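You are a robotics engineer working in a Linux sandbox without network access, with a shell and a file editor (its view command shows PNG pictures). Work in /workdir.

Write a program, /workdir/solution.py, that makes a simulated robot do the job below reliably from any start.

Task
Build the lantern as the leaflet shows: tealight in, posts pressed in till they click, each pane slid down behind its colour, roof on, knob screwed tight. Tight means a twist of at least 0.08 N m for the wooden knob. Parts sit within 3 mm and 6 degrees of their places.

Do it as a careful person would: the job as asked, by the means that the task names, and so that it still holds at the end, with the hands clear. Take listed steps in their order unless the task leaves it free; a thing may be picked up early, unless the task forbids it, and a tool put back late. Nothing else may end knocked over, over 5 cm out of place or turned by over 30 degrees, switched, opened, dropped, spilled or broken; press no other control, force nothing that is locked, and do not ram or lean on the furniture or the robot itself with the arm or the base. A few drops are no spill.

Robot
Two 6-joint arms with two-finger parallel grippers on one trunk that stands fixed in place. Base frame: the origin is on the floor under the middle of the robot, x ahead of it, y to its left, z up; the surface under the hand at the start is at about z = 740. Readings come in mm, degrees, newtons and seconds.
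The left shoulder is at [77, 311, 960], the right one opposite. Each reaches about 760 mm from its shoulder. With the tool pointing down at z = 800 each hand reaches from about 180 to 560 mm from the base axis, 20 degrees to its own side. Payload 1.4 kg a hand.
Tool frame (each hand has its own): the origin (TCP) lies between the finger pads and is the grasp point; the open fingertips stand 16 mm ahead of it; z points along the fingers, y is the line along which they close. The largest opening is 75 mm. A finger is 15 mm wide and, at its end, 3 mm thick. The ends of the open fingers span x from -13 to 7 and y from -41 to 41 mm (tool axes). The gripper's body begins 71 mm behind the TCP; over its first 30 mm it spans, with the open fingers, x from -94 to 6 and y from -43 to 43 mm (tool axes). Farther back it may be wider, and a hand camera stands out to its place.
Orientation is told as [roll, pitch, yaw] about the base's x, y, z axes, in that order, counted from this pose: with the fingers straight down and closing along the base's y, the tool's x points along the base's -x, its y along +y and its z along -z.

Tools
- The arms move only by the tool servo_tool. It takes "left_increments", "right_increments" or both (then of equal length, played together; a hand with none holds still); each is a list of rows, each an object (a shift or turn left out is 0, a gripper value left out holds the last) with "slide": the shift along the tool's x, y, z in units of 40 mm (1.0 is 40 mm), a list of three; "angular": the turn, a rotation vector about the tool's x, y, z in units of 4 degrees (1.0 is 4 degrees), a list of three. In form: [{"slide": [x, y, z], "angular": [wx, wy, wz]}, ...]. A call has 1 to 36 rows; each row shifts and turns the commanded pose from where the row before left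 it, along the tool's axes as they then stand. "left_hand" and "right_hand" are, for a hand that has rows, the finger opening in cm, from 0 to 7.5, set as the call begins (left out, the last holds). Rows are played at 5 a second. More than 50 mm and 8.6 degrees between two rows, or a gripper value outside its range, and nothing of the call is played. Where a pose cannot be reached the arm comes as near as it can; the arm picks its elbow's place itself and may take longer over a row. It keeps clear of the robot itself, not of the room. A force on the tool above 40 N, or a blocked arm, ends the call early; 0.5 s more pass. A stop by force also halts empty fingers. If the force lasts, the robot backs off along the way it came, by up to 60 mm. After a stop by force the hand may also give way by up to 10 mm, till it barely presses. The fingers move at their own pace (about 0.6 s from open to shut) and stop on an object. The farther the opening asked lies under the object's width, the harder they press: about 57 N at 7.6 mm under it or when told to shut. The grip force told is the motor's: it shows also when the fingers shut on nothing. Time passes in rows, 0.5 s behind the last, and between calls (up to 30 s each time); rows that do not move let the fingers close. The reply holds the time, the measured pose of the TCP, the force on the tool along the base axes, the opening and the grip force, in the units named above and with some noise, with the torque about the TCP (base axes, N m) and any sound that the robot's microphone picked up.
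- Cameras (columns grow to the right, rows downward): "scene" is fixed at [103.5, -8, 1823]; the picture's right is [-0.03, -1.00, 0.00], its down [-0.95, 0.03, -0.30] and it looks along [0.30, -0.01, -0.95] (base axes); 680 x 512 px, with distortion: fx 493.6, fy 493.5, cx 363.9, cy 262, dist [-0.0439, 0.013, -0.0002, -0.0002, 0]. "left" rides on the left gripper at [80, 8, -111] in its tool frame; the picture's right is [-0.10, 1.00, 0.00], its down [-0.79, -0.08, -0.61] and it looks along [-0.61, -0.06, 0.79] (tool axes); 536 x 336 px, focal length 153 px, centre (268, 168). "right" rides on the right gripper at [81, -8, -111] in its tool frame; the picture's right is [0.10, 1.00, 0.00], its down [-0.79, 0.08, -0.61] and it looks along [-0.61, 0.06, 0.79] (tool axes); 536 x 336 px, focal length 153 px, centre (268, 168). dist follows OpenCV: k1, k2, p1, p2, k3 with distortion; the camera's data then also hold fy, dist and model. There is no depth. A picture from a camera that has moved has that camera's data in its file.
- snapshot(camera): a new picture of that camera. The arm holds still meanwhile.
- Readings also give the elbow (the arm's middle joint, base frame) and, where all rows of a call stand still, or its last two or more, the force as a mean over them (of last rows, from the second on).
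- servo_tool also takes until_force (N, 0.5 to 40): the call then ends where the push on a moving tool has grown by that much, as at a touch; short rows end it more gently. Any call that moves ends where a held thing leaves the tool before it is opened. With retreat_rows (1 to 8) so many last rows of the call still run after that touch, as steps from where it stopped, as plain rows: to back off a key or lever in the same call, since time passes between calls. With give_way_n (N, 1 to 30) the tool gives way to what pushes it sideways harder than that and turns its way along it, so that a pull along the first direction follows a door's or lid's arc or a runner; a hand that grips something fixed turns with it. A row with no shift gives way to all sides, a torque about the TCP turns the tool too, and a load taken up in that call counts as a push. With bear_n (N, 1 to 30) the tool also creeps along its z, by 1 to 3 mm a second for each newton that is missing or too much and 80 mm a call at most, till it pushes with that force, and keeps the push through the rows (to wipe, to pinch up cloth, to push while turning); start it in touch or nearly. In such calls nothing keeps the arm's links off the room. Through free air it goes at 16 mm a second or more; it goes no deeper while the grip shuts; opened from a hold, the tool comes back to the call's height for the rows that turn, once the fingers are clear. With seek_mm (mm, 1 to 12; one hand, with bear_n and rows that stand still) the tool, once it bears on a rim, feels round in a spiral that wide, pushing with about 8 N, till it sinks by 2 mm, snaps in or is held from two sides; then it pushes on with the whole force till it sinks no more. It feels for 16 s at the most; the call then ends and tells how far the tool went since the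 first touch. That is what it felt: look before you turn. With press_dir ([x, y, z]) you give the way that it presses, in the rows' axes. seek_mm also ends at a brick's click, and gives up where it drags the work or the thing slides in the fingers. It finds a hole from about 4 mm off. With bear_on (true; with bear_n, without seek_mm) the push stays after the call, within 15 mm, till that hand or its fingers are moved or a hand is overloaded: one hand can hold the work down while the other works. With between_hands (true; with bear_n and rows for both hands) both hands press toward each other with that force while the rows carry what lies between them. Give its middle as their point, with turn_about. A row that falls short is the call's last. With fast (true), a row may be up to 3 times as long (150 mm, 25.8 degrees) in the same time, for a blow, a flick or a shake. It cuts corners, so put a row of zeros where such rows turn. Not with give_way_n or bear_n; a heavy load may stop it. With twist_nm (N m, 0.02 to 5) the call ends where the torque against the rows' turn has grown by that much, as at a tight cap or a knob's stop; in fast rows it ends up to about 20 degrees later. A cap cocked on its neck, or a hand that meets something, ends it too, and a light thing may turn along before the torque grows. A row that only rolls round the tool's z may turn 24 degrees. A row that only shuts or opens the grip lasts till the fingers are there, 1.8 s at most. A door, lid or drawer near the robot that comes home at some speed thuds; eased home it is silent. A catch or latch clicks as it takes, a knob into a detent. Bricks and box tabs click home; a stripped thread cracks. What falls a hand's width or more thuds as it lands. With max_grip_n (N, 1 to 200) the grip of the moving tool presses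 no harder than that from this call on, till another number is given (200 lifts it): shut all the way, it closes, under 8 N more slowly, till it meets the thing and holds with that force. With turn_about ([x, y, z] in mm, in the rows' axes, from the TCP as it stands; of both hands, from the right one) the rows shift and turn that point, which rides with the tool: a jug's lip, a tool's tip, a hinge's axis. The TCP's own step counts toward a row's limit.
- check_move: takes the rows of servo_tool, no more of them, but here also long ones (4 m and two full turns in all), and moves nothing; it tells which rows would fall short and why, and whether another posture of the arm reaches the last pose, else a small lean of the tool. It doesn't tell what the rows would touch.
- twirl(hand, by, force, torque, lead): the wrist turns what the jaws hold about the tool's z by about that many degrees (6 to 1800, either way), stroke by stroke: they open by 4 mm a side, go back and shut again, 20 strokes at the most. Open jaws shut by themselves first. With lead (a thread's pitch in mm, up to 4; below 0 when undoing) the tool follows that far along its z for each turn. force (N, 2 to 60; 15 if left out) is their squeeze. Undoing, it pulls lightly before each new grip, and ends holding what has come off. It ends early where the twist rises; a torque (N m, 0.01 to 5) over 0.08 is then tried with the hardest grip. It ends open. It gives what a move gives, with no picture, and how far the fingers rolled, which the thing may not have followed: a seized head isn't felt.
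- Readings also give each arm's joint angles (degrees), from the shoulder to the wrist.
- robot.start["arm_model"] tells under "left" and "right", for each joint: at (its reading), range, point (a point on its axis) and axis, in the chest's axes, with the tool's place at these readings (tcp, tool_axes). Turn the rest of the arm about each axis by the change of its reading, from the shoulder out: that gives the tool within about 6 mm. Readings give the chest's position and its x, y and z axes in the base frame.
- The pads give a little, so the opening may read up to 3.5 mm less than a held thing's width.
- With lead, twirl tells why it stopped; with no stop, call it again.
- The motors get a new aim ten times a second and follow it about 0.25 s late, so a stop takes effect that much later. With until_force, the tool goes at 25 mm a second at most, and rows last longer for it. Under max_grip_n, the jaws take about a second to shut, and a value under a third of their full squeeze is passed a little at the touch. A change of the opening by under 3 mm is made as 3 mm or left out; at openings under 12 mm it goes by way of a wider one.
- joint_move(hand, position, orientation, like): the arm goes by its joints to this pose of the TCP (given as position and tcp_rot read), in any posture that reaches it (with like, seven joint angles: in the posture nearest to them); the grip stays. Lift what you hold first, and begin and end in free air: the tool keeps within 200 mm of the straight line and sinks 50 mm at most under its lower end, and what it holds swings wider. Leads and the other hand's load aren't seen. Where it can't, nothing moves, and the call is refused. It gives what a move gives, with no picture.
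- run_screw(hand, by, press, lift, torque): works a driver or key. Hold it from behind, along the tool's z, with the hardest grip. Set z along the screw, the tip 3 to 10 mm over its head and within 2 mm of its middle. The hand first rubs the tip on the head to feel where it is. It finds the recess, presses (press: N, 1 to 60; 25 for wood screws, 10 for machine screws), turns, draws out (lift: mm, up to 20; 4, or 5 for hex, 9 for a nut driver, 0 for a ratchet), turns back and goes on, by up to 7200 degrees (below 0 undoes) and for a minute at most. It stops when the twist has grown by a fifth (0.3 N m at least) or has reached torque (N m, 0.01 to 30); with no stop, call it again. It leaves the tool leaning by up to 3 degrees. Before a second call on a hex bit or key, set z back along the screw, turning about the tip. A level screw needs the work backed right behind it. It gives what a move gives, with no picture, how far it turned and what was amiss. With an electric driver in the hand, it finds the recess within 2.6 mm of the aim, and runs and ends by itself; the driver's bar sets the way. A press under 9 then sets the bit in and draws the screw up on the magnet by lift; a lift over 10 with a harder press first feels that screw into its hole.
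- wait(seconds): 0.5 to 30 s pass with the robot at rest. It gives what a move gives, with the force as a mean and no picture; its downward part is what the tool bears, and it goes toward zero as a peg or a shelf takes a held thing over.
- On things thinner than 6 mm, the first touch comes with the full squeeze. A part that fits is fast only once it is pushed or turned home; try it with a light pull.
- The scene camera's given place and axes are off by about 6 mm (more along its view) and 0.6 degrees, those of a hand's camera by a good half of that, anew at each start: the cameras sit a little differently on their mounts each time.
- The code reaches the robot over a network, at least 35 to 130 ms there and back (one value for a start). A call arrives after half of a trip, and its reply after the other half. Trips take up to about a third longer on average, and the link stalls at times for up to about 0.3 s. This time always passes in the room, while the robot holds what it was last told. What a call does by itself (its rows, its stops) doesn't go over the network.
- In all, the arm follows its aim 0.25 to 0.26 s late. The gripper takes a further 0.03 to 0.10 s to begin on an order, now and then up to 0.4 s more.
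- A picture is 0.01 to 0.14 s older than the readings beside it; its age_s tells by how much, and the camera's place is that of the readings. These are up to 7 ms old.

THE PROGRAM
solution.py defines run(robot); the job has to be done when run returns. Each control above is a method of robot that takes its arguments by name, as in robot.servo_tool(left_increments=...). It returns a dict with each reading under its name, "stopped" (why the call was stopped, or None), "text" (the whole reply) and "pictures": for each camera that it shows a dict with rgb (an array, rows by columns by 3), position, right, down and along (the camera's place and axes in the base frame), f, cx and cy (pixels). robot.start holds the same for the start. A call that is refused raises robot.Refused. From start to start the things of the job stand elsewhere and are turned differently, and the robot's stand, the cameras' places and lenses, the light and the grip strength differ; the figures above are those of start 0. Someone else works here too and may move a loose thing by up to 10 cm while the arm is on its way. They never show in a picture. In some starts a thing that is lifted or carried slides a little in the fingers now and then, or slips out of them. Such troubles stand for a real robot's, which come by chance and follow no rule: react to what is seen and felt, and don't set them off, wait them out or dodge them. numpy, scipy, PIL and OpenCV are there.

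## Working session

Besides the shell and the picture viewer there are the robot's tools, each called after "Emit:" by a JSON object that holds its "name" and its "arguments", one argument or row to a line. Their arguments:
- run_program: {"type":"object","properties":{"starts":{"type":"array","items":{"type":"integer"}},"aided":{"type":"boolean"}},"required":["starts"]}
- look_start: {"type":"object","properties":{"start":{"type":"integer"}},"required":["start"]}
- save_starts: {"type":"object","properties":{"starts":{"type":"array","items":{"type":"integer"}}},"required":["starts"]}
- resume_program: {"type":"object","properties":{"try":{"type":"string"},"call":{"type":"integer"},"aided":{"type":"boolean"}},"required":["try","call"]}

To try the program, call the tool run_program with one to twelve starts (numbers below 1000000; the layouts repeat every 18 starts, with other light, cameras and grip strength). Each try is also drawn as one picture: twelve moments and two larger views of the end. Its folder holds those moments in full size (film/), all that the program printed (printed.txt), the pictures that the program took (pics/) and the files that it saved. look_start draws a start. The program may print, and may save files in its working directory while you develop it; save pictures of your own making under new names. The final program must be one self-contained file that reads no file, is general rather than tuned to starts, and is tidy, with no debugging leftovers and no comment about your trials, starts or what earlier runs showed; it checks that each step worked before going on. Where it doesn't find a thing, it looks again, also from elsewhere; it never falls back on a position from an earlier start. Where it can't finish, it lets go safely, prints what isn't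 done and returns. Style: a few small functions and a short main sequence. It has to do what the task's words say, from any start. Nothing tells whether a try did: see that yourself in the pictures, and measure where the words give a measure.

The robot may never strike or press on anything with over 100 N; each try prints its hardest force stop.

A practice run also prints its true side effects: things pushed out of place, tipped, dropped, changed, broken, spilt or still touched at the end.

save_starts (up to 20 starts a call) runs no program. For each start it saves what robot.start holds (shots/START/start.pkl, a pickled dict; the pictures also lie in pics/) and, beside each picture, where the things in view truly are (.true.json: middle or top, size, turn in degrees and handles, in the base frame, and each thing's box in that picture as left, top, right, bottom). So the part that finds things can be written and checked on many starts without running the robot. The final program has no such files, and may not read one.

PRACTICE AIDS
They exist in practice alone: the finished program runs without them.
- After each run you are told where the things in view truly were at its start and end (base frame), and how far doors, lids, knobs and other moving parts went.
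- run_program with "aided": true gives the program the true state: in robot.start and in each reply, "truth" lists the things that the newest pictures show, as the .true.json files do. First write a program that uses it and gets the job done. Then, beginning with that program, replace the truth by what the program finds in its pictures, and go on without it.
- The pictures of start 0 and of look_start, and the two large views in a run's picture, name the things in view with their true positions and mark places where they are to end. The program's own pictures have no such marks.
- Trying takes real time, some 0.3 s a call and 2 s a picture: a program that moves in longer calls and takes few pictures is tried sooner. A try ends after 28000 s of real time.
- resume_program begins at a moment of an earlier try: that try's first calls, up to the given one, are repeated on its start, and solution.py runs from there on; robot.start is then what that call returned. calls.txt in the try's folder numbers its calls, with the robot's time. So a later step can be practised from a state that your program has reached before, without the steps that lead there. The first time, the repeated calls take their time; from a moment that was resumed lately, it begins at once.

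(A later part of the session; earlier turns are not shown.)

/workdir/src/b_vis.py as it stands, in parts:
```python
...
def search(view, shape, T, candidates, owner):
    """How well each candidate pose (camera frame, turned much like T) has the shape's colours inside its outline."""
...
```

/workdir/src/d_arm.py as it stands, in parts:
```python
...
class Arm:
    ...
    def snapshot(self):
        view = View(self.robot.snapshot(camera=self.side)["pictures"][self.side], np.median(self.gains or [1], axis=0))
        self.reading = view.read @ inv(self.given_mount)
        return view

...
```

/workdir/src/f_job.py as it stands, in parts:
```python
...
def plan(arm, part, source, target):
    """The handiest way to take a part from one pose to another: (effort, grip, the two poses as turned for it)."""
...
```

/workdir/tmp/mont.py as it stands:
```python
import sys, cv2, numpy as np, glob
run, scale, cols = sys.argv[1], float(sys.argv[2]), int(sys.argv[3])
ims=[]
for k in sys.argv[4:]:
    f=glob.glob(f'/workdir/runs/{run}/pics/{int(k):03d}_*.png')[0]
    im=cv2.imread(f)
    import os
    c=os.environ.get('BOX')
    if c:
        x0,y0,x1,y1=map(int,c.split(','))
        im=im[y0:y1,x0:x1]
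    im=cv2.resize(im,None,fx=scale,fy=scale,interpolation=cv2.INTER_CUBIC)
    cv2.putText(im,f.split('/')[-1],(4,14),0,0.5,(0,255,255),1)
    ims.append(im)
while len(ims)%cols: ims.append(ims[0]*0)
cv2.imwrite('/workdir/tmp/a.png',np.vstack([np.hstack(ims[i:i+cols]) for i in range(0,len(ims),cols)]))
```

```bash
cd /workdir; sed -n 365,442p runs/048_start200/calls.txt | awk '{printf "%s:%s:%s ", $1,$2,substr($4,1,2)}'; cat runs/048_start200/pics/406_right.json
```

```text
365:387.9:sn 366:388.0:sn 367:389.8:se 368:389.8:sn 369:389.9:sn 370:391.2:se 371:392.0:se 372:392.9:se 373:393.9:se 374:394.9:se 375:395.8:se 376:397.4:se 377:398.9:se 378:400.5:se 379:402.1:se 380:406.5:se 381:406.5:sn 382:406.6:sn 383:407.8:se 384:407.8:sn 385:407.9:sn 386:409.0:se 387:409.7:se 388:410.5:se 389:411.4:se 390:412.4:se 391:413.4:se 392:414.5:se 393:415.7:se 394:417.1:se 395:417.1:sn 396:417.2:sn 397:418.5:se 398:418.6:sn 399:418.7:sn 400:419.7:se 401:420.5:se 402:421.2:se 403:422.2:se 404:423.4:se 405:424.3:se 406:425.3:se 407:426.2:se 408:427.8:se 409:429.4:se 410:430.9:se 411:434.7:se 412:434.8:sn 413:434.9:sn 414:435.9:se 415:436.0:sn 416:436.1:sn 417:437.2:se 418:438.2:se 419:438.9:se 420:439.9:se 421:440.9:se 422:441.8:se 423:442.8:se 424:444.4:se 425:445.9:se 426:447.5:se 427:449.0:se 428:453.4:se 429:453.5:sn 430:453.6:sn 431:454.6:se 432:454.7:sn 433:454.8:sn 434:455.9:se 435:456.7:se 436:457.5:se 437:458.4:se 438:459.4:se 439:460.4:se 440:461.3:se 441:462.3:se 442:463.9:se {"position": [532.1, -106.0, 961.6], "right": [-0.9881, -0.0613, -0.1416], "down": [-0.1343, -0.1113, 0.9847], "along": [-0.0761, 0.9919, 0.1018], "f": 152.6, "cx": 268.0, "cy": 168.0, "age_s": 0.125}
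```

```bash
cd /workdir; cat > solution.py <<'E'
import numpy as np
from scipy.spatial.transform import Rotation
DOWN=np.diag([-1.,1,-1])
def show(tag, r):
    print(tag, r.get("right_position"), r.get("right_tcp_rot"), r.get("right_wrist_force"), r.get("right_wrist_torque"), r.get("right_grip_width"), [l for l in r["text"].split("\n") if "heard" in l])
def truth(robot):
    r = robot.snapshot(camera="scene")
    for t in r["truth"]:
        if "yellow" in t["name"] or "base" in t["name"] or "post" in t["name"]: print("   ", {k: v for k, v in t.items() if k not in ("box",)})
def run(robot):
    show("start", robot.start)
    truth(robot)
    r = robot.servo_tool(right_increments=[{}]*5, right_hand=3.0)
    show("open", r)
    truth(robot)
E
```

```text
(no output)
```

Emit:
{"name": "resume_program", "arguments": {
  "try": "048_start200",
  "call": 379,
  "aided": true
}}

```text
start 200: the program ran to its end; ended at 404 s after 3 calls; force stops 0; side effects: none; picture: runs/050_start200/film.png
truly, at the start (base frame, mm): beeswax tealight middle [510.0, -380.0, 756.0], turned -113.0 degrees; red glass pane middle [442.0, -265.0, 798.0], turned -90.0 degrees; blue glass pane middle [542.0, -150.0, 798.0], turned -90.0 degrees; yellow glass pane middle [442.0, -155.0, 798.0], turned -90.0 degrees; green glass pane middle [542.0, -260.0, 798.0], turned -90.0 degrees; lantern roof middle [434.0, 234.0, 777.0], turned -61.0 degrees; grooved lantern post middle [553.0, 325.0, 807.0], turned -90.0 degrees; grooved lantern post middle [553.0, 265.0, 807.0], turned -90.0 degrees; grooved lantern post middle [553.0, 205.0, 807.0], turned -90.0 degrees; grooved lantern post middle [553.0, 145.0, 807.0], turned -90.0 degrees; wooden knob middle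 [505.0, 380.0, 766.0], turned -90.0 degrees; purple moon cloth middle [418.0, 605.0, 763.0], its own corners [[350.0, 643.0, 740.0], [337.0, 532.0, 741.0], [557.0, 514.0, 740.0], [476.0, 714.0, 740.0]], 38% lying open
truly, at the end (base frame, mm): beeswax tealight middle [485.0, 10.0, 771.0], turned -36.0 degrees; red glass pane middle [441.0, 10.0, 818.0], turned -90.0 degrees; blue glass pane middle [485.0, -35.0, 818.0], turned -180.0 degrees; yellow glass pane middle [529.0, 10.0, 818.0], turned -90.0 degrees; green glass pane middle [485.0, 54.0, 818.0], turned -179.0 degrees; lantern roof middle [434.0, 234.0, 777.0], turned -61.0 degrees; grooved lantern post middle [441.0, 54.0, 814.0], turned -90.0 degrees; grooved lantern post middle [441.0, -34.0, 814.0], turned -90.0 degrees; grooved lantern post middle [529.0, 54.0, 814.0], turned -90.0 degrees; grooved lantern post middle [529.0, -34.0, 814.0], turned -90.0 degrees; wooden knob middle [505.0, 380.0, 766.0], turned -90.0 degrees; slate lantern base middle [485.0, 10.0, 759.0], turned -90.0 degrees; lantern board middle [485.0, 10.0, 752.0], turned -90.0 degrees; lantern leaflet middle [724.0, 57.0, 873.0], turned -92.0 degrees
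start [527.1, 38.6, 869.4] [-5.8, -60.3, 96.5] [-5.6, -8.0, 14.7] [-0.58, 0.15, -0.08] 2.2 []
    {'name': 'yellow glass pane', 'centre': [530.0, 10.0, 837.0], 'size': [78.0, 3.0, 98.0], 'yaw': -90.0, 'tilt': 1, 'foot_top_z': [787.0, 886.0]}
    {'name': 'grooved lantern post', 'centre': [441.0, 54.0, 814.0], 'size': [16.0, 16.0, 110.0], 'yaw': -90.0, 'tilt': 0, 'foot_top_z': [759.0, 869.0]}
    {'name': 'grooved lantern post', 'centre': [441.0, -34.0, 814.0], 'size': [16.0, 16.0, 110.0], 'yaw': -90.0, 'tilt': 0, 'foot_top_z': [759.0, 869.0]}
    {'name': 'grooved lantern post', 'centre': [529.0, 54.0, 814.0], 'size': [16.0, 16.0, 110.0], 'yaw': -90.0, 'tilt': 0, 'foot_top_z': [759.0, 869.0]}
    {'name': 'grooved lantern post', 'centre': [529.0, -34.0, 814.0], 'size': [16.0, 16.0, 110.0], 'yaw': -90.0, 'tilt': 0, 'foot_top_z': [759.0, 869.0]}
    {'name': 'slate lantern base', 'centre': [485.0, 10.0, 759.0], 'size': [136.0, 136.0, 20.0], 'yaw': -90.0, 'tilt': 0, 'foot_top_z': [749.0, 769.0]}
open [526.5, 38.3, 856.6] [-5.9, -58.4, 96.0] [-0.7, -0.9, 1.8] [-0.01, 0.09, 0.01] 30.2 []
    {'name': 'yellow glass pane', 'centre': [529.0, 10.0, 818.0], 'size': [78.0, 3.0, 98.0], 'yaw': -90.0, 'tilt': 0, 'foot_top_z': [769.0, 867.0]}
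    {'name': 'grooved lantern post', 'centre': [441.0, 54.0, 814.0], 'size': [16.0, 16.0, 110.0], 'yaw': -90.0, 'tilt': 0, 'foot_top_z': [759.0, 869.0]}
    {'name': 'grooved lantern post', 'centre': [441.0, -34.0, 814.0], 'size': [16.0, 16.0, 110.0], 'yaw': -90.0, 'tilt': 0, 'foot_top_z': [759.0, 869.0]}
    {'name': 'grooved lantern post', 'centre': [529.0, 54.0, 814.0], 'size': [16.0, 16.0, 110.0], 'yaw': -90.0, 'tilt': 0, 'foot_top_z': [759.0, 869.0]}
    {'name': 'grooved lantern post', 'centre': [529.0, -34.0, 814.0], 'size': [16.0, 16.0, 110.0], 'yaw': -90.0, 'tilt': 0, 'foot_top_z': [759.0, 869.0]}
    {'name': 'slate lantern base', 'centre': [485.0, 10.0, 759.0], 'size': [136.0, 136.0, 20.0], 'yaw': -90.0, 'tilt': 0, 'foot_top_z': [749.0, 769.0]}
```

```bash
cd /workdir; cat > tmp/stalls.py <<'E'
import glob,re
for f in sorted(glob.glob('/workdir/runs/0[34]*/printed.txt')):
    cur=None; last=None
    for l in open(f):
        m=re.search(r'===== (.*) \d',l)
        if m: cur=m.group(1)
        if ' sink [' in l and cur and 'pane' in cur: last=l
        elif last:
            z=float(re.search(r'sink \[(.*?)\]',last).group(1).split()[2])
            if 4<z<92: print(f.split('/')[3],cur,last.strip()[:150])
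            last=None
E
python tmp/stalls.py; grep -c . runs/048_start203/calls.txt; ls runs/048_start203/film;  ls runs/048_start203/pics | grep png | sort -n | awk -F_ '$1>400' | tr '\n' ' '
```

```text
034_start33 blue pane [316 340s]       sink [ 0.3 -0.6  5.4] [ 0.1 -0.2 -0. ] lag [-1.2  0.1  6.1] limit 5.0 F [-1.2 -0.3 13.4]
036_start55 yellow pane [317 343s]       sink [-1.9  1.4 23.4] [0.8 0.7 0.6] lag [-2.4  0.7  5.6] limit 5.5 F [-1.7 -2.5  5.9]
036_start55 yellow pane [334 361s]       sink [-1.9  0.8 21.9] [1.  0.8 0.3] lag [-2.4 -0.5  6.8] limit 6.3 F [-9.6 -9.3  9. ]
036_start55 yellow pane [369 397s]       sink [-0.9  5.4 14. ] [ 2.5  0.6 -0.1] lag [ 0.4  4.4 12.3] limit 5.2 F [-1.9 -6.8 15.6]
036_start55 yellow pane [438 476s]       sink [-1.2  2.1 24.1] [1.5 1.  0.4] lag [-1.6  0.7  8.5] limit 6.6 F [-6.9 -6.7  9.4]
036_start55 yellow pane [456 495s]       sink [-1.   3.1 23.2] [1.3 0.5 0.6] lag [-3.7  4.2 10.5] limit 5.0 F [ 2.8 -1.2  9.2]
036_start55 yellow pane [486 525s]       sink [ 0.2  3.  24.4] [ 1.2 -0.2  0.5] lag [0.9 2.5 6. ] limit 5.0 F [-1.6 -1.4  6.1]
036_start55 yellow pane [521 561s]       sink [ 0.5  5.9 14.7] [2.5 0.  0.3] lag [ 1.7  4.4 12. ] limit 5.1 F [ 0.2 -7.2 15.2]
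036_start55 yellow pane [535 579s]       sink [-1.3  4.7 14.3] [ 2.5  0.9 -0.2] lag [-0.   2.9 12.5] limit 5.0 F [ -5.5 -11.   19. ]
036_start55 yellow pane [549 597s]       sink [ 1.2  6.7 13.9] [3.2 0.1 0.1] lag [ 1.4  3.8 12.1] limit 5.0 F [-2.  -8.6 16.2]
036_start55 yellow pane [563 616s]       sink [-1.1  3.4 14.4] [ 2.4  0.8 -0.1] lag [-0.2  2.  12.1] limit 5.0 F [ -1.7 -10.5  19. ]
036_start55 yellow pane [577 634s]       sink [-1.2  3.3 13.1] [ 2.   0.7 -0.2] lag [-0.4  2.3 10.4] limit 5.0 F [-4.  -7.5 19.8]
036_start55 yellow pane [593 653s]       sink [ 0.2  5.9 14.2] [2.7 0.5 0.1] lag [ 0.9  3.5 13.2] limit 5.0 F [-2.7 -9.2 20.4]
036_start55 yellow pane [609 673s]       sink [-0.3  6.5 14.2] [ 2.9  0.6 -0. ] lag [-0.3  5.4 12.9] limit 5.0 F [-1.6 -7.9 17.3]
036_start55 yellow pane [637 710s]       sink [-1.6  1.5 23. ] [ 1.5  0.4 -0.2] lag [-0.7  0.8  7.7] limit 5.5 F [-1.8 -7.5 12.2]
036_start55 yellow pane [676 758s]       sink [-2.7  1.7 21.7] [1.1 0.7 0.4] lag [-6.7  0.4  7.9] limit 5.0 F [-3.1 -5.1  8.2]
036_start55 yellow pane [698 784s]       sink [ 0.3  5.1 14. ] [1.9 0.3 0.1] lag [2.9 2.8 9.9] limit 5.3 F [-0.4 -6.9 15.1]
036_start55 yellow pane [712 802s]       sink [ 0.2  3.8 13.8] [ 2.   0.5 -0.4] lag [ 4.3  1.8 11.6] limit 5.1 F [-2.1 -8.2 15.9]
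036_start55 yellow pane [727 821s]       sink [-1.4  3.9 13.6] [ 2.1  1.2 -0.3] lag [ 2.6  2.2 11.5] limit 5.5 F [-2.5 -9.2 15.6]
036_start55 yellow pane [741 839s]       sink [-0.9  3.9 13.7] [ 2.1  0.8 -0.3] lag [ 3.5  1.4 11.2] limit 5.0 F [-4.3 -7.3 16.5]
036_start55 yellow pane [797 907s]       sink [-2.1  3.  21.9] [1.3 0.7 0.7] lag [-4.   1.6  9.1] limit 5.9 F [-1.2 -3.5  9.4]
036_start55 yellow pane [814 925s]       sink [-1.8  1.5 21.5] [1.3 0.4 0.5] lag [-3.  -1.1  6.3] limit 5.1 F [ 3.6 -3.9  8.5]
036_start55 yellow pane [857 964s]       sink [-1.3  2.6 21.3] [1.2 0.5 0.4] lag [-0.1  1.   8.7] limit 5.6 F [-1.6 -3.9  5.9]
036_start55 yellow pane [897 1001s]       sink [ 0.   1.  22.4] [0.2 0.3 0.3] lag [0.7 2.5 5.7] limit 5.0 F [-0.4  0.5  4.2]
036_start55 yellow pane [918 1028s]       sink [ 0.1  6.2 14. ] [ 2.9  0.5 -0.1] lag [ 4.   3.4 14.3] limit 5.0 F [-1.  -7.1 17.5]
036_start55 yellow pane [933 1047s]       sink [-1.   6.2 14.1] [ 3.   0.8 -0.4] lag [ 2.8  1.9 12.4] limit 5.0 F [  0.2 -10.2  17.9]
036_start55 yellow pane [948 1066s]       sink [-0.2  4.9 14.5] [ 2.9  0.6 -0.3] lag [ 3.4  3.  12.7] limit 5.0 F [-1.7 -7.2 15.9]
036_start55 yellow pane [963 1085s]       sink [-0.1  8.1 14.1] [ 3.3  0.6 -0.2] lag [ 3.6  4.5 12.5] limit 5.1 F [-1.6 -7.6 14. ]
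036_start55 yellow pane [1020 1155s]       sink [-1.9  2.9 22. ] [1.2 0.4 0.4] lag [-2.6  1.6  7.9] limit 6.4 F [-7.3 -4.9  6. ]
036_start55 yellow pane [1037 1175s]       sink [-2.8  3.6 17.6] [2.4 1.1 0.5] lag [-2.9 -0.2 20.5] limit 6.4 F [ -4.4 -13.1  18.4]
036_start55 yellow pane [1078 1212s]       sink [-0.9  1.7 21.9] [0.5 0.4 0.5] lag [-0.2  1.6  6.9] limit 5.3 F [ 1.2 -2.2  4.8]
036_start55 yellow pane [1112 1248s]       sink [ 0.4  5.2 13.8] [2.5 0.5 0.1] lag [ 3.7  2.9 11.4] limit 5.6 F [-1.6 -5.9 15.4]
036_start55 yellow pane [1128 1267s]       sink [-0.2  6.4 13.5] [ 2.9  0.6 -0.1] lag [ 4.9  2.5 13. ] limit 5.0 F [-4.4 -9.4 17.6]
036_start55 yellow pane [1142 1285s]       sink [ 0.2  4.3 14.1] [ 2.2  0.3 -0.1] lag [ 3.3  2.3 12.1] limit 5.1 F [-1.9 -8.4 16.4]
036_start55 yellow pane [1157 1304s]       sink [-0.3  5.2 14. ] [2.5 0.3 0.2] lag [ 2.7  4.5 13.8] limit 5.7 F [-2.3 -7.5 16.9]
036_start55 yellow pane [1173 1324s]       sink [-0.5  1.8 12. ] [ 1.2  0.4 -0.2] lag [ 2.5  2.2 10.5] limit 6.1 F [-4.7 -4.8 14.4]
036_start55 yellow pane [1189 1344s]       sink [ 2.5  7.2 13.7] [ 2.8 -0.2  0.2] lag [ 4.9  5.1 14.5] limit 6.2 F [-4.8 -5.2 13.4]
036_start55 yellow pane [1205 1363s]       sink [-0.2  5.4 13.9] [ 2.6  0.7 -0.1] lag [ 3.4  3.2 14.4] limit 5.8 F [-2.4 -8.6 18.5]
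036_start55 yellow pane [1233 1400s]       sink [ 0.2  2.1 22.9] [ 1.6  0.4 -0.2] lag [ 2.9  1.6 10.7] limit 5.5 F [ 0.2 -8.3 11.8]
041_start70 green pane [367 401s]       sink [-0.1 -0.2 19.2] [ 0.1  0.  -0.2] lag [-0.2 -3.   8.9] limit 6.3 F [ 2.5 -0.1 12.7] [0.4 0.4 0.3]
049_start200 yellow pane [371 399s]       sink [-0.7  3.8 13.8] [2.  0.5 0.2] lag [-1.1 -0.1 13.9] limit 5.3 F [-5.4 -8.8 14.6] [-0.5 -1.8  0.2]
634
00_0s.png
01_37s.png
02_73s.png
03_107s.png
04_152s.png
05_212s.png
06_261s.png
07_361s.png
08_501s.png
09_625s.png
10_731s.png
11_823s.png
414_right.png 415_left.png 418_left.png 420_left.png 424_left.png 426_left.png 428_left.png 431_left.png 435_left.png 436_right.png 438_left.png 439_right.png 453_left.png 454_right.png 457_left.png 459_left.png 461_left.png 463_left.png 465_left.png 470_left.png 473_left.png 474_right.png 476_left.png 477_right.png 486_left.png 489_left.png 495_left.png 497_left.png 499_left.png 502_left.png 506_left.png 509_left.png 511_left.png 513_left.png 515_left.png 517_left.png 519_left.png 521_left.png 523_left.png 525_left.png 527_left.png 529_left.png 533_left.png 536_left.png 538_left.png 540_left.png 542_left.png 545_left.png 550_left.png 553_left.png 555_left.png 557_left.png 559_left.png 561_left.png 563_left.png 566_left.png 573_left.png 578_left.png 580_left.png 582_left.png 584_left.png 586_left.png 588_left.png 591_left.png 593_left.png 596_left.png 600_left.png 604_left.png 607_left.png 609_left.png 611_left.png 617_left.png 621_left.png 623_left.png 625_left.png 627_left.png 629_left.png 631_left.png 634_left.png 636_left.png 639_left.png 645_left.png 648_left.png 651_left.png 654_left.png 656_left.png 658_left.png 665_left.png 667_left.png 670_left.png 672_left.png 674_left.png 676_left.png 678_left.png 681_left.png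 683_left.png 687_left.png 
```

View /workdir/runs/048_start203/film.png

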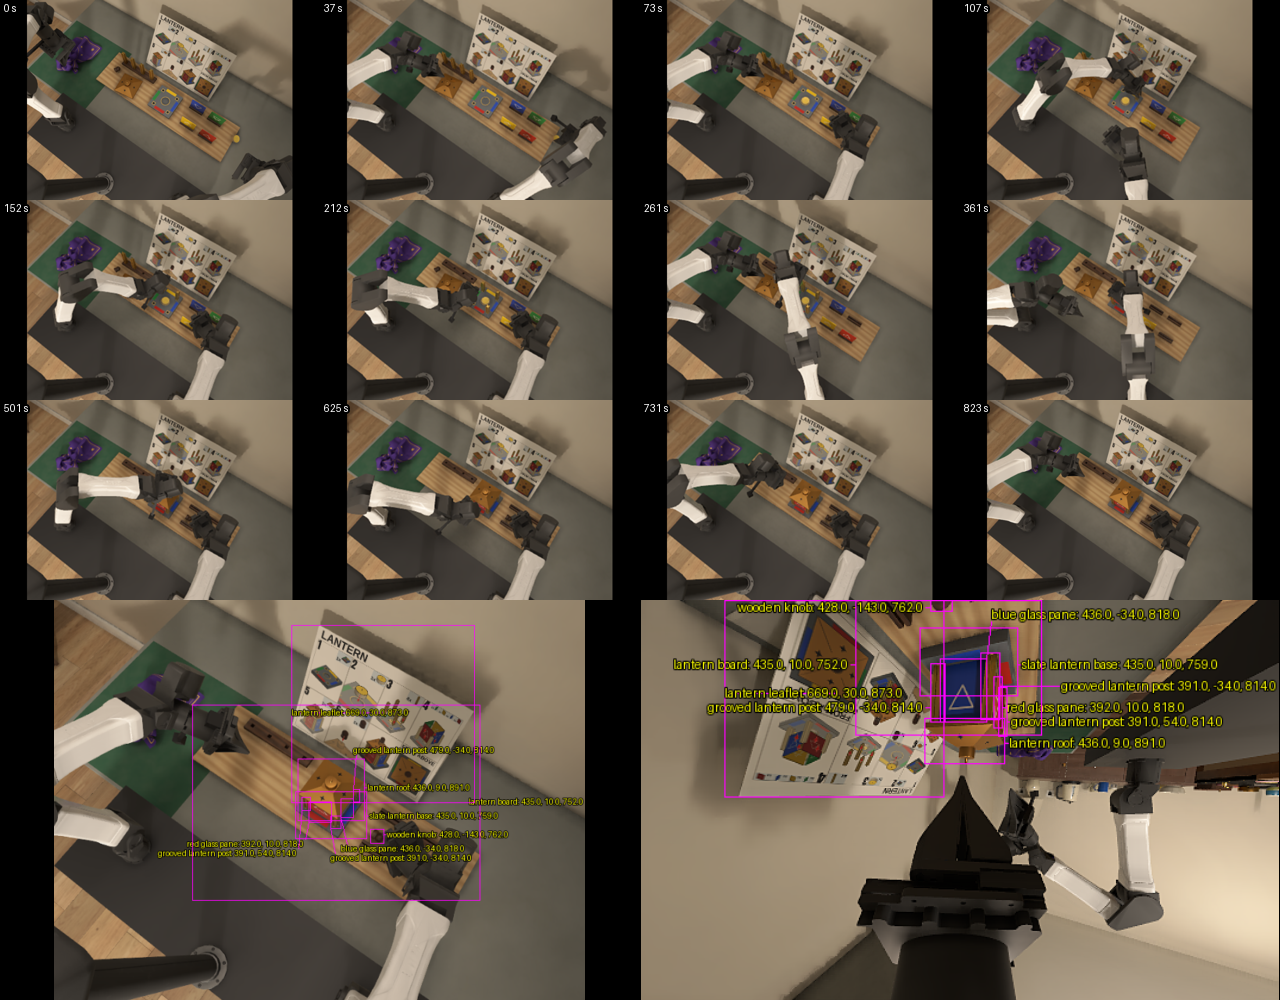

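```bash
cd /workdir; sed -n 405,475p runs/048_start203/calls.txt | awk '{printf "%s:%s:%s ", $1,$2,substr($4,1,2)}'; BOX=188,90,348,230 python tmp/mont.py 048_start203 2.4 4 470 473 474 476 477 486 489 495
```

```text
405:453.5:se 406:454.5:se 407:457.1:se 408:458.5:se 409:458.6:sn 410:458.7:sn 411:460.0:se 412:462.4:se 413:462.5:sn 414:464.7:se 415:464.7:sn 416:467.5:se 417:467.5:sn 418:468.8:se 419:468.9:sn 420:470.0:se 421:470.1:sn 422:471.0:se 423:473.4:se 424:474.9:se 425:475.0:sn 426:478.4:se 427:480.6:se 428:480.6:sn 429:480.7:sn 430:482.6:se 431:482.7:sn 432:482.8:sn 433:483.8:se 434:484.8:se 435:485.8:se 436:486.8:se 437:487.7:se 438:488.7:se 439:494.7:se 440:496.9:se 441:497.0:sn 442:501.4:se 443:501.5:sn 444:502.3:se 445:505.3:se 446:506.1:se 447:507.3:se 448:508.7:se 449:508.7:sn 450:512.6:se 451:512.6:sn 452:517.4:se 453:517.5:sn 454:520.7:se 455:521.8:se 456:521.8:sn 457:522.7:se 458:523.9:se 459:527.7:se 460:527.8:sn 461:530.1:se 462:530.1:sn 463:532.3:se 464:532.4:sn 465:534.8:se 466:534.8:sn 467:537.2:se 468:537.2:sn 469:539.8:se 470:539.9:sn 471:542.2:se 472:542.3:sn 473:545.4:se 474:545.4:sn 475:548.2:se 
```

View /workdir/tmp/a.png

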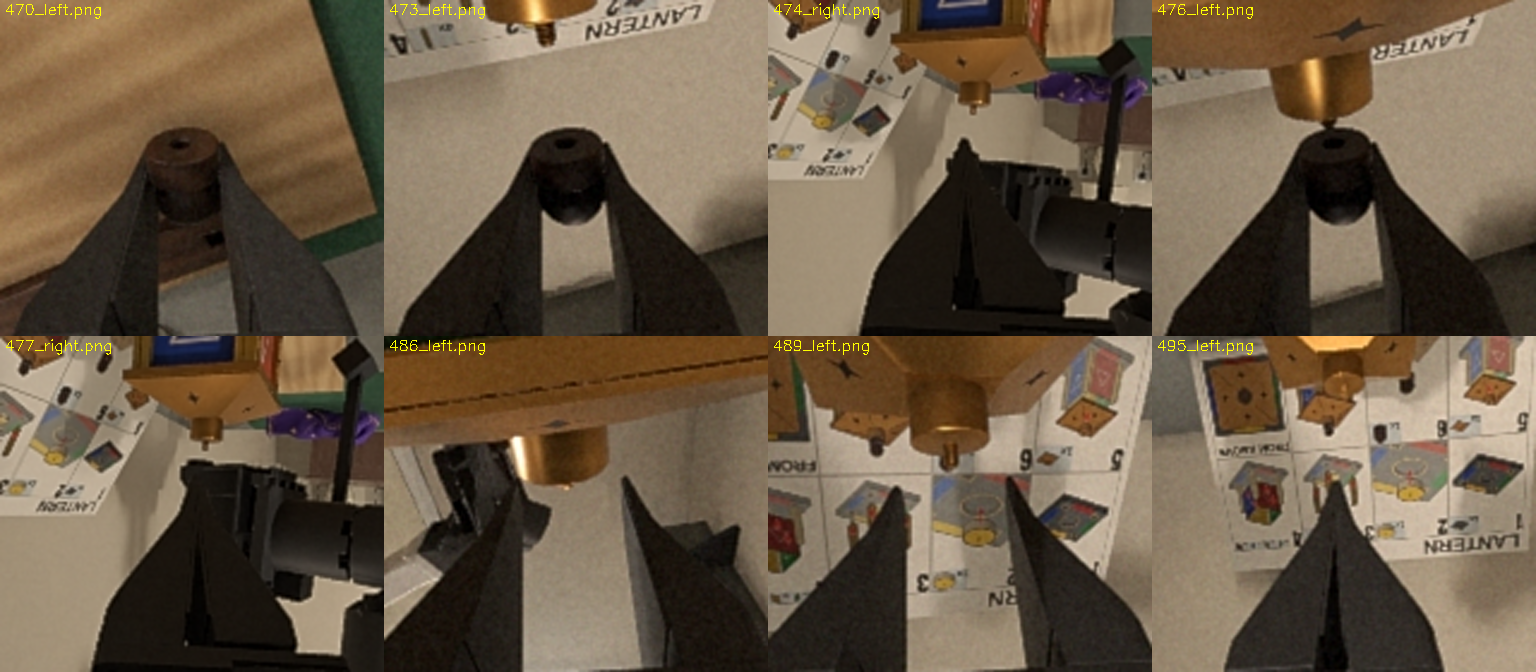

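```bash
cd /workdir; cat > solution.py <<'E'
import numpy as np
def show(tag, r, s="left"):
    print(tag, r.get(s+"_position"), r.get(s+"_tcp_rot"), r.get(s+"_wrist_force"), r.get(s+"_wrist_torque"), r.get(s+"_grip_width"), [l for l in r["text"].split("\n") if "heard" in l])
def truth(robot, cam):
    r = robot.snapshot(camera=cam)
    for t in r["truth"]:
        if "knob" in t["name"] or "roof" in t["name"]: print("   ", {k: v for k, v in t.items() if k not in ("box",)})
def run(robot):
    show("start", robot.start)
    truth(robot, "left")
    truth(robot, "right")
E
```

```text
(no output)
```

Emit:
{"name": "resume_program", "arguments": {
  "try": "048_start203",
  "call": 438,
  "aided": true
}}

```text
start 203: the program ran to its end; ended at 489 s after 2 calls; force stops 0; side effects: lantern knob is still touched; picture: runs/051_start203/film.png
truly, at the start (base frame, mm): beeswax tealight middle [472.0, -396.0, 755.0], turned -168.0 degrees; red glass pane middle [392.0, -265.0, 798.0], turned -90.0 degrees; blue glass pane middle [492.0, -150.0, 798.0], turned -90.0 degrees; yellow glass pane middle [392.0, -155.0, 798.0], turned -90.0 degrees; green glass pane middle [492.0, -260.0, 798.0], turned -90.0 degrees; lantern roof middle [399.0, 230.0, 777.0], turned -82.0 degrees; grooved lantern post middle [503.0, 325.0, 807.0], turned -90.0 degrees; grooved lantern post middle [503.0, 265.0, 807.0], turned -90.0 degrees; grooved lantern post middle [503.0, 205.0, 807.0], turned -90.0 degrees; grooved lantern post middle [503.0, 145.0, 807.0], turned -90.0 degrees; wooden knob middle [443.0, 341.0, 762.0], turned 157.0 degrees; purple moon cloth middle [368.0, 605.0, 763.0], its own corners [[300.0, 643.0, 740.0], [287.0, 532.0,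 741.0], [507.0, 514.0, 740.0], [426.0, 714.0, 740.0]], 38% lying open
truly, at the end (base frame, mm): red glass pane middle [392.0, 10.0, 818.0], turned -90.0 degrees; blue glass pane middle [436.0, -34.0, 818.0], turned -180.0 degrees; lantern roof middle [436.0, 10.0, 891.0], turned 0.0 degrees; grooved lantern post middle [391.0, 54.0, 814.0], turned -90.0 degrees; grooved lantern post middle [391.0, -34.0, 814.0], turned -90.0 degrees; grooved lantern post middle [479.0, -34.0, 814.0], turned 180.0 degrees; wooden knob middle [439.0, 11.0, 936.0], turned -163.0 degrees; slate lantern base middle [435.0, 10.0, 759.0], turned -90.0 degrees; lantern board middle [435.0, 10.0, 752.0], turned -90.0 degrees; lantern leaflet middle [669.0, 30.0, 873.0], turned -90.0 degrees
start [433.0, 7.2, 931.5] [-86.7, -87.3, 102.8] [-1.2, 0.6, 6.1] [0.05, 0.1, -0.02] 25.0 []
    {'name': 'lantern roof', 'centre': [436.0, 10.0, 891.0], 'size': [114.0, 114.0, 57.0], 'yaw': 0.0, 'tilt': 0, 'foot_top_z': [862.0, 919.0]}
    {'name': 'wooden knob', 'centre': [439.0, 11.0, 936.0], 'size': [26.0, 26.0, 34.0], 'yaw': -163.0, 'tilt': 3, 'foot_top_z': [918.0, 954.0]}
    {'name': 'lantern roof', 'centre': [436.0, 10.0, 891.0], 'size': [114.0, 114.0, 57.0], 'yaw': 0.0, 'tilt': 0, 'foot_top_z': [862.0, 919.0]}
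    {'name': 'wooden knob', 'centre': [439.0, 11.0, 936.0], 'size': [26.0, 26.0, 34.0], 'yaw': -163.0, 'tilt': 3, 'foot_top_z': [918.0, 954.0]}
```

Emit:
{"name": "resume_program", "arguments": {
  "try": "048_start203",
  "call": 439,
  "aided": true
}}

```text
start 203: the program ran to its end; ended at 495 s after 2 calls; force stops 0; side effects: lantern knob is still touched; picture: runs/052_start203/film.png
truly, at the start (base frame, mm): beeswax tealight middle [472.0, -396.0, 755.0], turned -168.0 degrees; red glass pane middle [392.0, -265.0, 798.0], turned -90.0 degrees; blue glass pane middle [492.0, -150.0, 798.0], turned -90.0 degrees; yellow glass pane middle [392.0, -155.0, 798.0], turned -90.0 degrees; green glass pane middle [492.0, -260.0, 798.0], turned -90.0 degrees; lantern roof middle [399.0, 230.0, 777.0], turned -82.0 degrees; grooved lantern post middle [503.0, 325.0, 807.0], turned -90.0 degrees; grooved lantern post middle [503.0, 265.0, 807.0], turned -90.0 degrees; grooved lantern post middle [503.0, 205.0, 807.0], turned -90.0 degrees; grooved lantern post middle [503.0, 145.0, 807.0], turned -90.0 degrees; wooden knob middle [443.0, 341.0, 762.0], turned 157.0 degrees; purple moon cloth middle [368.0, 605.0, 763.0], its own corners [[300.0, 643.0, 740.0], [287.0, 532.0, 741.0], [507.0, 514.0, 740.0], [426.0, 714.0, 740.0]], 38% lying open
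truly, at the end (base frame, mm): red glass pane middle [392.0, 10.0, 818.0], turned -90.0 degrees; blue glass pane middle [436.0, -34.0, 818.0], turned -180.0 degrees; green glass pane middle [435.0, 54.0, 818.0], turned -180.0 degrees; lantern roof middle [436.0, 10.0, 891.0], turned 0.0 degrees; grooved lantern post middle [391.0, 54.0, 814.0], turned -90.0 degrees; grooved lantern post middle [391.0, -34.0, 814.0], turned -90.0 degrees; grooved lantern post middle [479.0, 54.0, 814.0], turned -90.0 degrees; grooved lantern post middle [479.0, -34.0, 814.0], turned 180.0 degrees; wooden knob middle [436.0, 6.0, 936.0], turned 97.0 degrees; slate lantern base middle [435.0, 10.0, 759.0], turned -90.0 degrees; lantern board middle [435.0, 10.0, 752.0], turned -90.0 degrees; lantern leaflet middle [669.0, 30.0, 873.0], turned -90.0 degrees
start [439.5, 6.0, 932.3] [-134.9, -89.3, 51.0] [-4.0, -0.1, 2.6] [-0.04, 0.04, 0.03] 25.0 []
    {'name': 'lantern roof', 'centre': [436.0, 10.0, 891.0], 'size': [114.0, 114.0, 57.0], 'yaw': 0.0, 'tilt': 0, 'foot_top_z': [862.0, 919.0]}
    {'name': 'wooden knob', 'centre': [436.0, 6.0, 936.0], 'size': [26.0, 26.0, 34.0], 'yaw': 97.0, 'tilt': 2, 'foot_top_z': [919.0, 954.0]}
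    {'name': 'lantern roof', 'centre': [436.0, 10.0, 891.0], 'size': [114.0, 114.0, 57.0], 'yaw': 0.0, 'tilt': 0, 'foot_top_z': [862.0, 919.0]}
    {'name': 'wooden knob', 'centre': [436.0, 6.0, 936.0], 'size': [26.0, 26.0, 34.0], 'yaw': 97.0, 'tilt': 2, 'foot_top_z': [919.0, 954.0]}
```

```bash
cd /workdir; cat > solution.py <<'E'
import numpy as np
from scipy.spatial.transform import Rotation
DOWN=np.diag([-1.,1,-1])
def show(tag, r, s="left"):
    print(tag, r.get(s+"_position"), r.get(s+"_tcp_rot"), r.get(s+"_wrist_force"), r.get(s+"_wrist_torque"), r.get(s+"_grip_width"), r.get("stopped"))
def truth(robot, cam):
    r = robot.snapshot(camera=cam)
    for t in r["truth"]:
        if "knob" in t["name"] or "roof" in t["name"]: print("   ", t["centre"], t["yaw"], t["tilt"], t["foot_top_z"])
def run(robot):
    r = robot.start
    show("start", r)
    for k in range(2):
        R = Rotation.from_euler("xyz", r["left_tcp_rot"], degrees=True).as_matrix() @ DOWN
        r = robot.servo_tool(left_increments=[{}]*3, bear_n=5, seek_mm=5, press_dir=(R.T @ [0, 0, -1]).round(3).tolist())
        print(r["text"][:700] if k else r["text"])
        show("seek", r)
        truth(robot, "left")
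E
```

```text
(no output)
```

Emit:
{"name": "resume_program", "arguments": {
  "try": "048_start203",
  "call": 438,
  "aided": true
}}

```text
start 203: the program ran to its end; ended at 518 s after 4 calls; force stops 0; side effects: lantern knob is still touched; picture: runs/053_start203/film.png
truly, at the start (base frame, mm): beeswax tealight middle [472.0, -396.0, 755.0], turned -168.0 degrees; red glass pane middle [392.0, -265.0, 798.0], turned -90.0 degrees; blue glass pane middle [492.0, -150.0, 798.0], turned -90.0 degrees; yellow glass pane middle [392.0, -155.0, 798.0], turned -90.0 degrees; green glass pane middle [492.0, -260.0, 798.0], turned -90.0 degrees; lantern roof middle [399.0, 230.0, 777.0], turned -82.0 degrees; grooved lantern post middle [503.0, 325.0, 807.0], turned -90.0 degrees; grooved lantern post middle [503.0, 265.0, 807.0], turned -90.0 degrees; grooved lantern post middle [503.0, 205.0, 807.0], turned -90.0 degrees; grooved lantern post middle [503.0, 145.0, 807.0], turned -90.0 degrees; wooden knob middle [443.0, 341.0, 762.0], turned 157.0 degrees; purple moon cloth middle [368.0, 605.0, 763.0], its own corners [[300.0, 643.0, 740.0], [287.0, 532.0, 741.0], [507.0, 514.0, 740.0], [426.0, 714.0, 740.0]], 38% lying open
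truly, at the end (base frame, mm): red glass pane middle [392.0, 10.0, 818.0], turned -90.0 degrees; blue glass pane middle [436.0, -34.0, 818.0], turned -180.0 degrees; lantern roof middle [435.0, 10.0, 891.0], turned -1.0 degrees; grooved lantern post middle [391.0, 54.0, 814.0], turned -90.0 degrees; grooved lantern post middle [391.0, -34.0, 814.0], turned -90.0 degrees; grooved lantern post middle [479.0, -34.0, 814.0], turned 180.0 degrees; wooden knob middle [435.0, 10.0, 933.0], turned -172.0 degrees; slate lantern base middle [435.0, 10.0, 759.0], turned -90.0 degrees; lantern board middle [435.0, 10.0, 752.0], turned -90.0 degrees; lantern leaflet middle [669.0, 30.0, 873.0], turned -90.0 degrees
start [433.0, 7.2, 931.5] [-86.7, -87.3, 102.8] [-1.2, 0.6, 6.1] [0.05, 0.1, -0.02] 25.0 None
t: 501.0
left_position: [431.5, 7.6, 928.4]
left_tcp_rot: [-101.1, -87.0, 116.1]
left_wrist_force: [-0.4, -0.1, 1.1]
left_mean force: [0.19, 1.0, 8.02]
left_wrist_torque: [0.0, -0.09, 0.02]
left_grip_width: 25.0
left_grip_force: 27.4
left_joint angles: [57.8, 35.8, 0.0, 122.7, -70.5, 162.9, 1.1]
left_elbow: [153.1, 152.0, 1174.0]
right_position: [371.0, -178.7, 965.2]
right_tcp_rot: [-3.8, -54.9, 69.7]
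right_wrist_force: [-0.5, 0.3, -0.1]
right_mean force: [0.09, -0.01, -0.02]
right_wrist_torque: [0.0, 0.02, 0.0]
right_grip_width: 0.0
right_grip_force: 43.6
right_joint angles: [4.7, -9.5, 0.0, 127.8, 26.5, 44.6, -47.9]
right_elbow: [36.0, -302.0, 1220.0]
left joints allow a turn about the tool's z of: [120.0, -110.0]
the left tool went since the first touch: [-2.7, -0.9, -3.7]
chest position: [-0.1, 0.1, 959.8]
chest axes: [[1.0, 0.0, 0.0], [0.0, 1.0, 0.0], [0.0, 0.0, 1.0]]
stopped in row 3 (left hand): it sank and bears again, or is held from two sides; the commanded pose is now the measured one
seek [431.5, 7.6, 928.4] [-101.1, -87.0, 116.1] [-0.4, -0.1, 1.1] [0.0, -0.09, 0.02] 25.0 stopped in row 3 (left hand): it sank and bears again, or is held from two sides; the commanded pose is now the measured one
    [436.0, 10.0, 891.0] 0.0 0 [862.0, 920.0]
    [436.0, 10.0, 934.0] -165.0 0 [917.0, 951.0]
t: 518.3
left_position: [427.8, 6.3, 924.9]
left_tcp_rot: [-120.4, -85.4, 129.4]
left_wrist_force: [7.4, -3.3, 6.6]
left_mean force: [-0.42, 0.03, 8.05]
left_wrist_torque: [0.53, 0.13, 0.03]
left_grip_width: 25.3
left_grip_force: 28.6
left_joint angles: [57.6, 36.3, 0.0, 127.5, -79.6, 156.6, -1.4]
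left_elbow: [154.1, 151.0, 1173.0]
right_position: [371.0, -178.7, 965.3]
right_tcp_rot: [-3.8, -54.9, 69.7]
right_wrist_force: [0.3, 0.3, 0.4]
right_mean force: [-0.08, 0.1, 0.03]
right_wrist_torque: [-0.02, -0.01, -0.02]
right_grip_width: 0.0
right_grip_force: 44.5
right_joint angles: [4.7, -9.5, 0.0, 127.8, 26.5, 44.6, -47.9]
right_elbow: [36.0, -302.0, 1220.0]
left joints allow a turn about the
seek [427.8, 6.3, 924.9] [-120.4, -85.4, 129.4] [7.4, -3.3, 6.6] [0.53, 0.13, 0.03] 25.3 None
    [435.0, 10.0, 891.0] -1.0 0 [862.0, 919.0]
    [435.0, 10.0, 933.0] -172.0 0 [916.0, 950.0]
```

```bash
cd /workdir; cat > tmp/knobs.py <<'E'
import glob,re,numpy as np
np.set_printoptions(precision=1,suppress=True,linewidth=200)
def vec(s): return np.array(s.split(),float)
for f in sorted(glob.glob('/workdir/runs/04*/printed.txt')):
    txt=open(f).read()
    if '===== knob' not in txt: continue
    txt=txt[txt.index('===== knob'):]
    L=txt.split('\n'); w=None; out=[]; last=None; plan=''
    for l in L:
        m=re.search(r'plan knob .* -> (.*) cpu',l)
        if m: plan=m.group(1)
        m=re.search(r'watch knob \[\d+, \d+\] (\S+).*est \[(.*?)\] true \[(.*?)\] tilt (\d+)',l)
        if m: w=(m.group(1),vec(m.group(2))-vec(m.group(3)),m.group(4))
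        if ' sink [' in l: last=l
        elif last:
            z=vec(re.search(r'sink \[(.*?)\]',last).group(1)); lag=vec(re.search(r'lag \[(.*?)\]',last).group(1))
            if w: out.append((w,z,lag[2],'stroke' in l))
            last=None
    ref=[vec(a)-vec(b) for a,b in re.findall(r'at_home (?:knob).*est \[(.*?)\] true \[(.*?)\]',txt)]
    for w,z,lag,ok in out: print(f.split('/')[3].ljust(13),plan.ljust(16),w[0],'err',str(w[1]-(ref[-1] if ref else 0)).ljust(17),'tilt',w[2],'sink',str(z).ljust(17),lag,ok)
E
python tmp/knobs.py; ls runs/049_start203/*.pkl; grep -n "=====" runs/049_start203/printed.txt | tail -3
```

```text
041_start64   yaw 15 lean 88   0.72 err [-1.3 -3.   0. ]  tilt 4 sink [ 0.4 -0.7 -1.1]  5.2 True
041_start65   yaw 15 lean 88   0.65 err [-0.8 -0.3  1.5]  tilt 1 sink [0.8 1.4 1.1]     7.6 True
041_start66   yaw 15 lean 88   0.78 err [-2.5 -1.1  1.1]  tilt 3 sink [ 0.5  1.1 -0.5]  8.5 True
041_start67   yaw 15 lean 40   0.82 err [ 0.5 -1.5 -0.1]  tilt 2 sink [ 1.   1.5 -2.9]  5.3 True
041_start68   yaw 30 lean 60   0.56 err [ 0.9 -2.1  0.5]  tilt 4 sink [ 2.5  2.4 -0.8]  7.1 True
041_start69   yaw 15 lean 88   0.71 err [ 0.4 -1.4  1.2]  tilt 1 sink [ 1.4  0.5 -0.9]  7.5 True
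041_start70   yaw 15 lean 40   0.82 err [-0.3  0.4  0. ]  tilt 1 sink [ 1.   0.5 -2.1]  7.2 True
041_start71   yaw 30 lean 60   0.54 err [ 0.3 -0.4 -0.9]  tilt 6 sink [ 1.7  1.5 -1.4]  7.7 True
041_start72   yaw 15 lean 40   0.77 err [ 1.3 -0.1  0.8]  tilt 1 sink [ 1.6  1.  -1.7]  7.1 True
041_start73   yaw 15 lean 88   0.73 err [1.  0.3 0.4]     tilt 1 sink [ 2.2  0.7 -1.1]  8.7 True
041_start74   yaw 15 lean 40   0.86 err [-0.5 -0.8  0. ]  tilt 1 sink [ 0.3  1.3 -1.9]  7.1 True
041_start75   yaw 15 lean 88   0.75 err [-0.5 -2.5  0. ]  tilt 1 sink [ 1.   0.2 -0.4]  5.7 True
043_start73   yaw 15 lean 88   0.81 err [-0.3 -0.9  0.1]  tilt 3 sink [ 1.   0.  -0.8]  7.7 True
045_start88   yaw 15 lean 40   0.80 err [ 0.  -1.1 -0.2]  tilt 1 sink [ 0.7  1.5 -1.9]  5.0 True
045_start89   yaw 15 lean 88   0.78 err [-0.6 -1.4 -1.2]  tilt 2 sink [ 1.2  0.7 -0.5]  8.6 True
045_start90   yaw -0 lean 40   0.80 err [-0.3 -0.1  0.1]  tilt 1 sink [ 1.   0.1 -2.3]  6.3 True
045_start91   yaw 30 lean 60   0.63 err [-0.3 -1.7  0. ]  tilt 1 sink [ 1.8  1.5 -0.4]  8.4 True
045_start92   yaw 15 lean 40   0.83 err [ 0.3 -1.5  1.3]  tilt 1 sink [ 1.3  1.  -2.7]  7.3 True
045_start93   yaw 30 lean 60   0.57 err [-0.1 -2.1 -1.6]  tilt 4 sink [ 2.   0.8 -2.1]  7.9 True
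045_start94   yaw 15 lean 88   0.66 err [-0.3 -0.8 -0.4]  tilt 1 sink [-0.2 -1.  -1. ]  6.1 True
045_start95   yaw 15 lean 88   0.71 err [ 0.5 -1.8  0. ]  tilt 1 sink [ 0.8 -0.7 -0.8]  7.3 True
045_start96   yaw 30 lean 60   0.61 err [ 2.2 -0.6 -0.9]  tilt 1 sink [ 1.4  0.5 -1.4]  7.8 True
045_start97   yaw 15 lean 88   0.76 err [-1.4 -0.7  0.5]  tilt 2 sink [-0.4  0.4 -0.7]  6.3 True
045_start98   yaw 15 lean 40   0.80 err [-0.7 -0.1 -0.1]  tilt 1 sink [ 1.1  0.9 -2.2]  6.4 True
045_start99   yaw -0 lean 60   0.71 err [ 0.1 -0.8 -0.7]  tilt 2 sink [ 1.6  0.1 -1.1]  6.3 True
049_start200  yaw 14 lean 40   0.81 err [ 1.1 -0.1 -0.1]  tilt 2 sink [ 0.5  0.5 -2.1]  5.4 True
049_start203  yaw 15 lean 88   0.67 err [ 0.4 -1.2  0.6]  tilt 1 sink [ 0.2 -0.9 -1.1]  7.3 True
runs/049_start203/calls.pkl
runs/049_start203/cp_138.pkl
runs/049_start203/cp_178.pkl
runs/049_start203/cp_21.pkl
runs/049_start203/cp_220.pkl
runs/049_start203/cp_260.pkl
runs/049_start203/cp_300.pkl
runs/049_start203/cp_341.pkl
runs/049_start203/cp_383.pkl
runs/049_start203/cp_420.pkl
runs/049_start203/cp_59.pkl
runs/049_start203/cp_99.pkl
runs/049_start203/log.pkl
380:[341 376s] ===== yellow pane 5
425:[383 421s] ===== roof 9
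469:[420 464s] ===== knob 10
```

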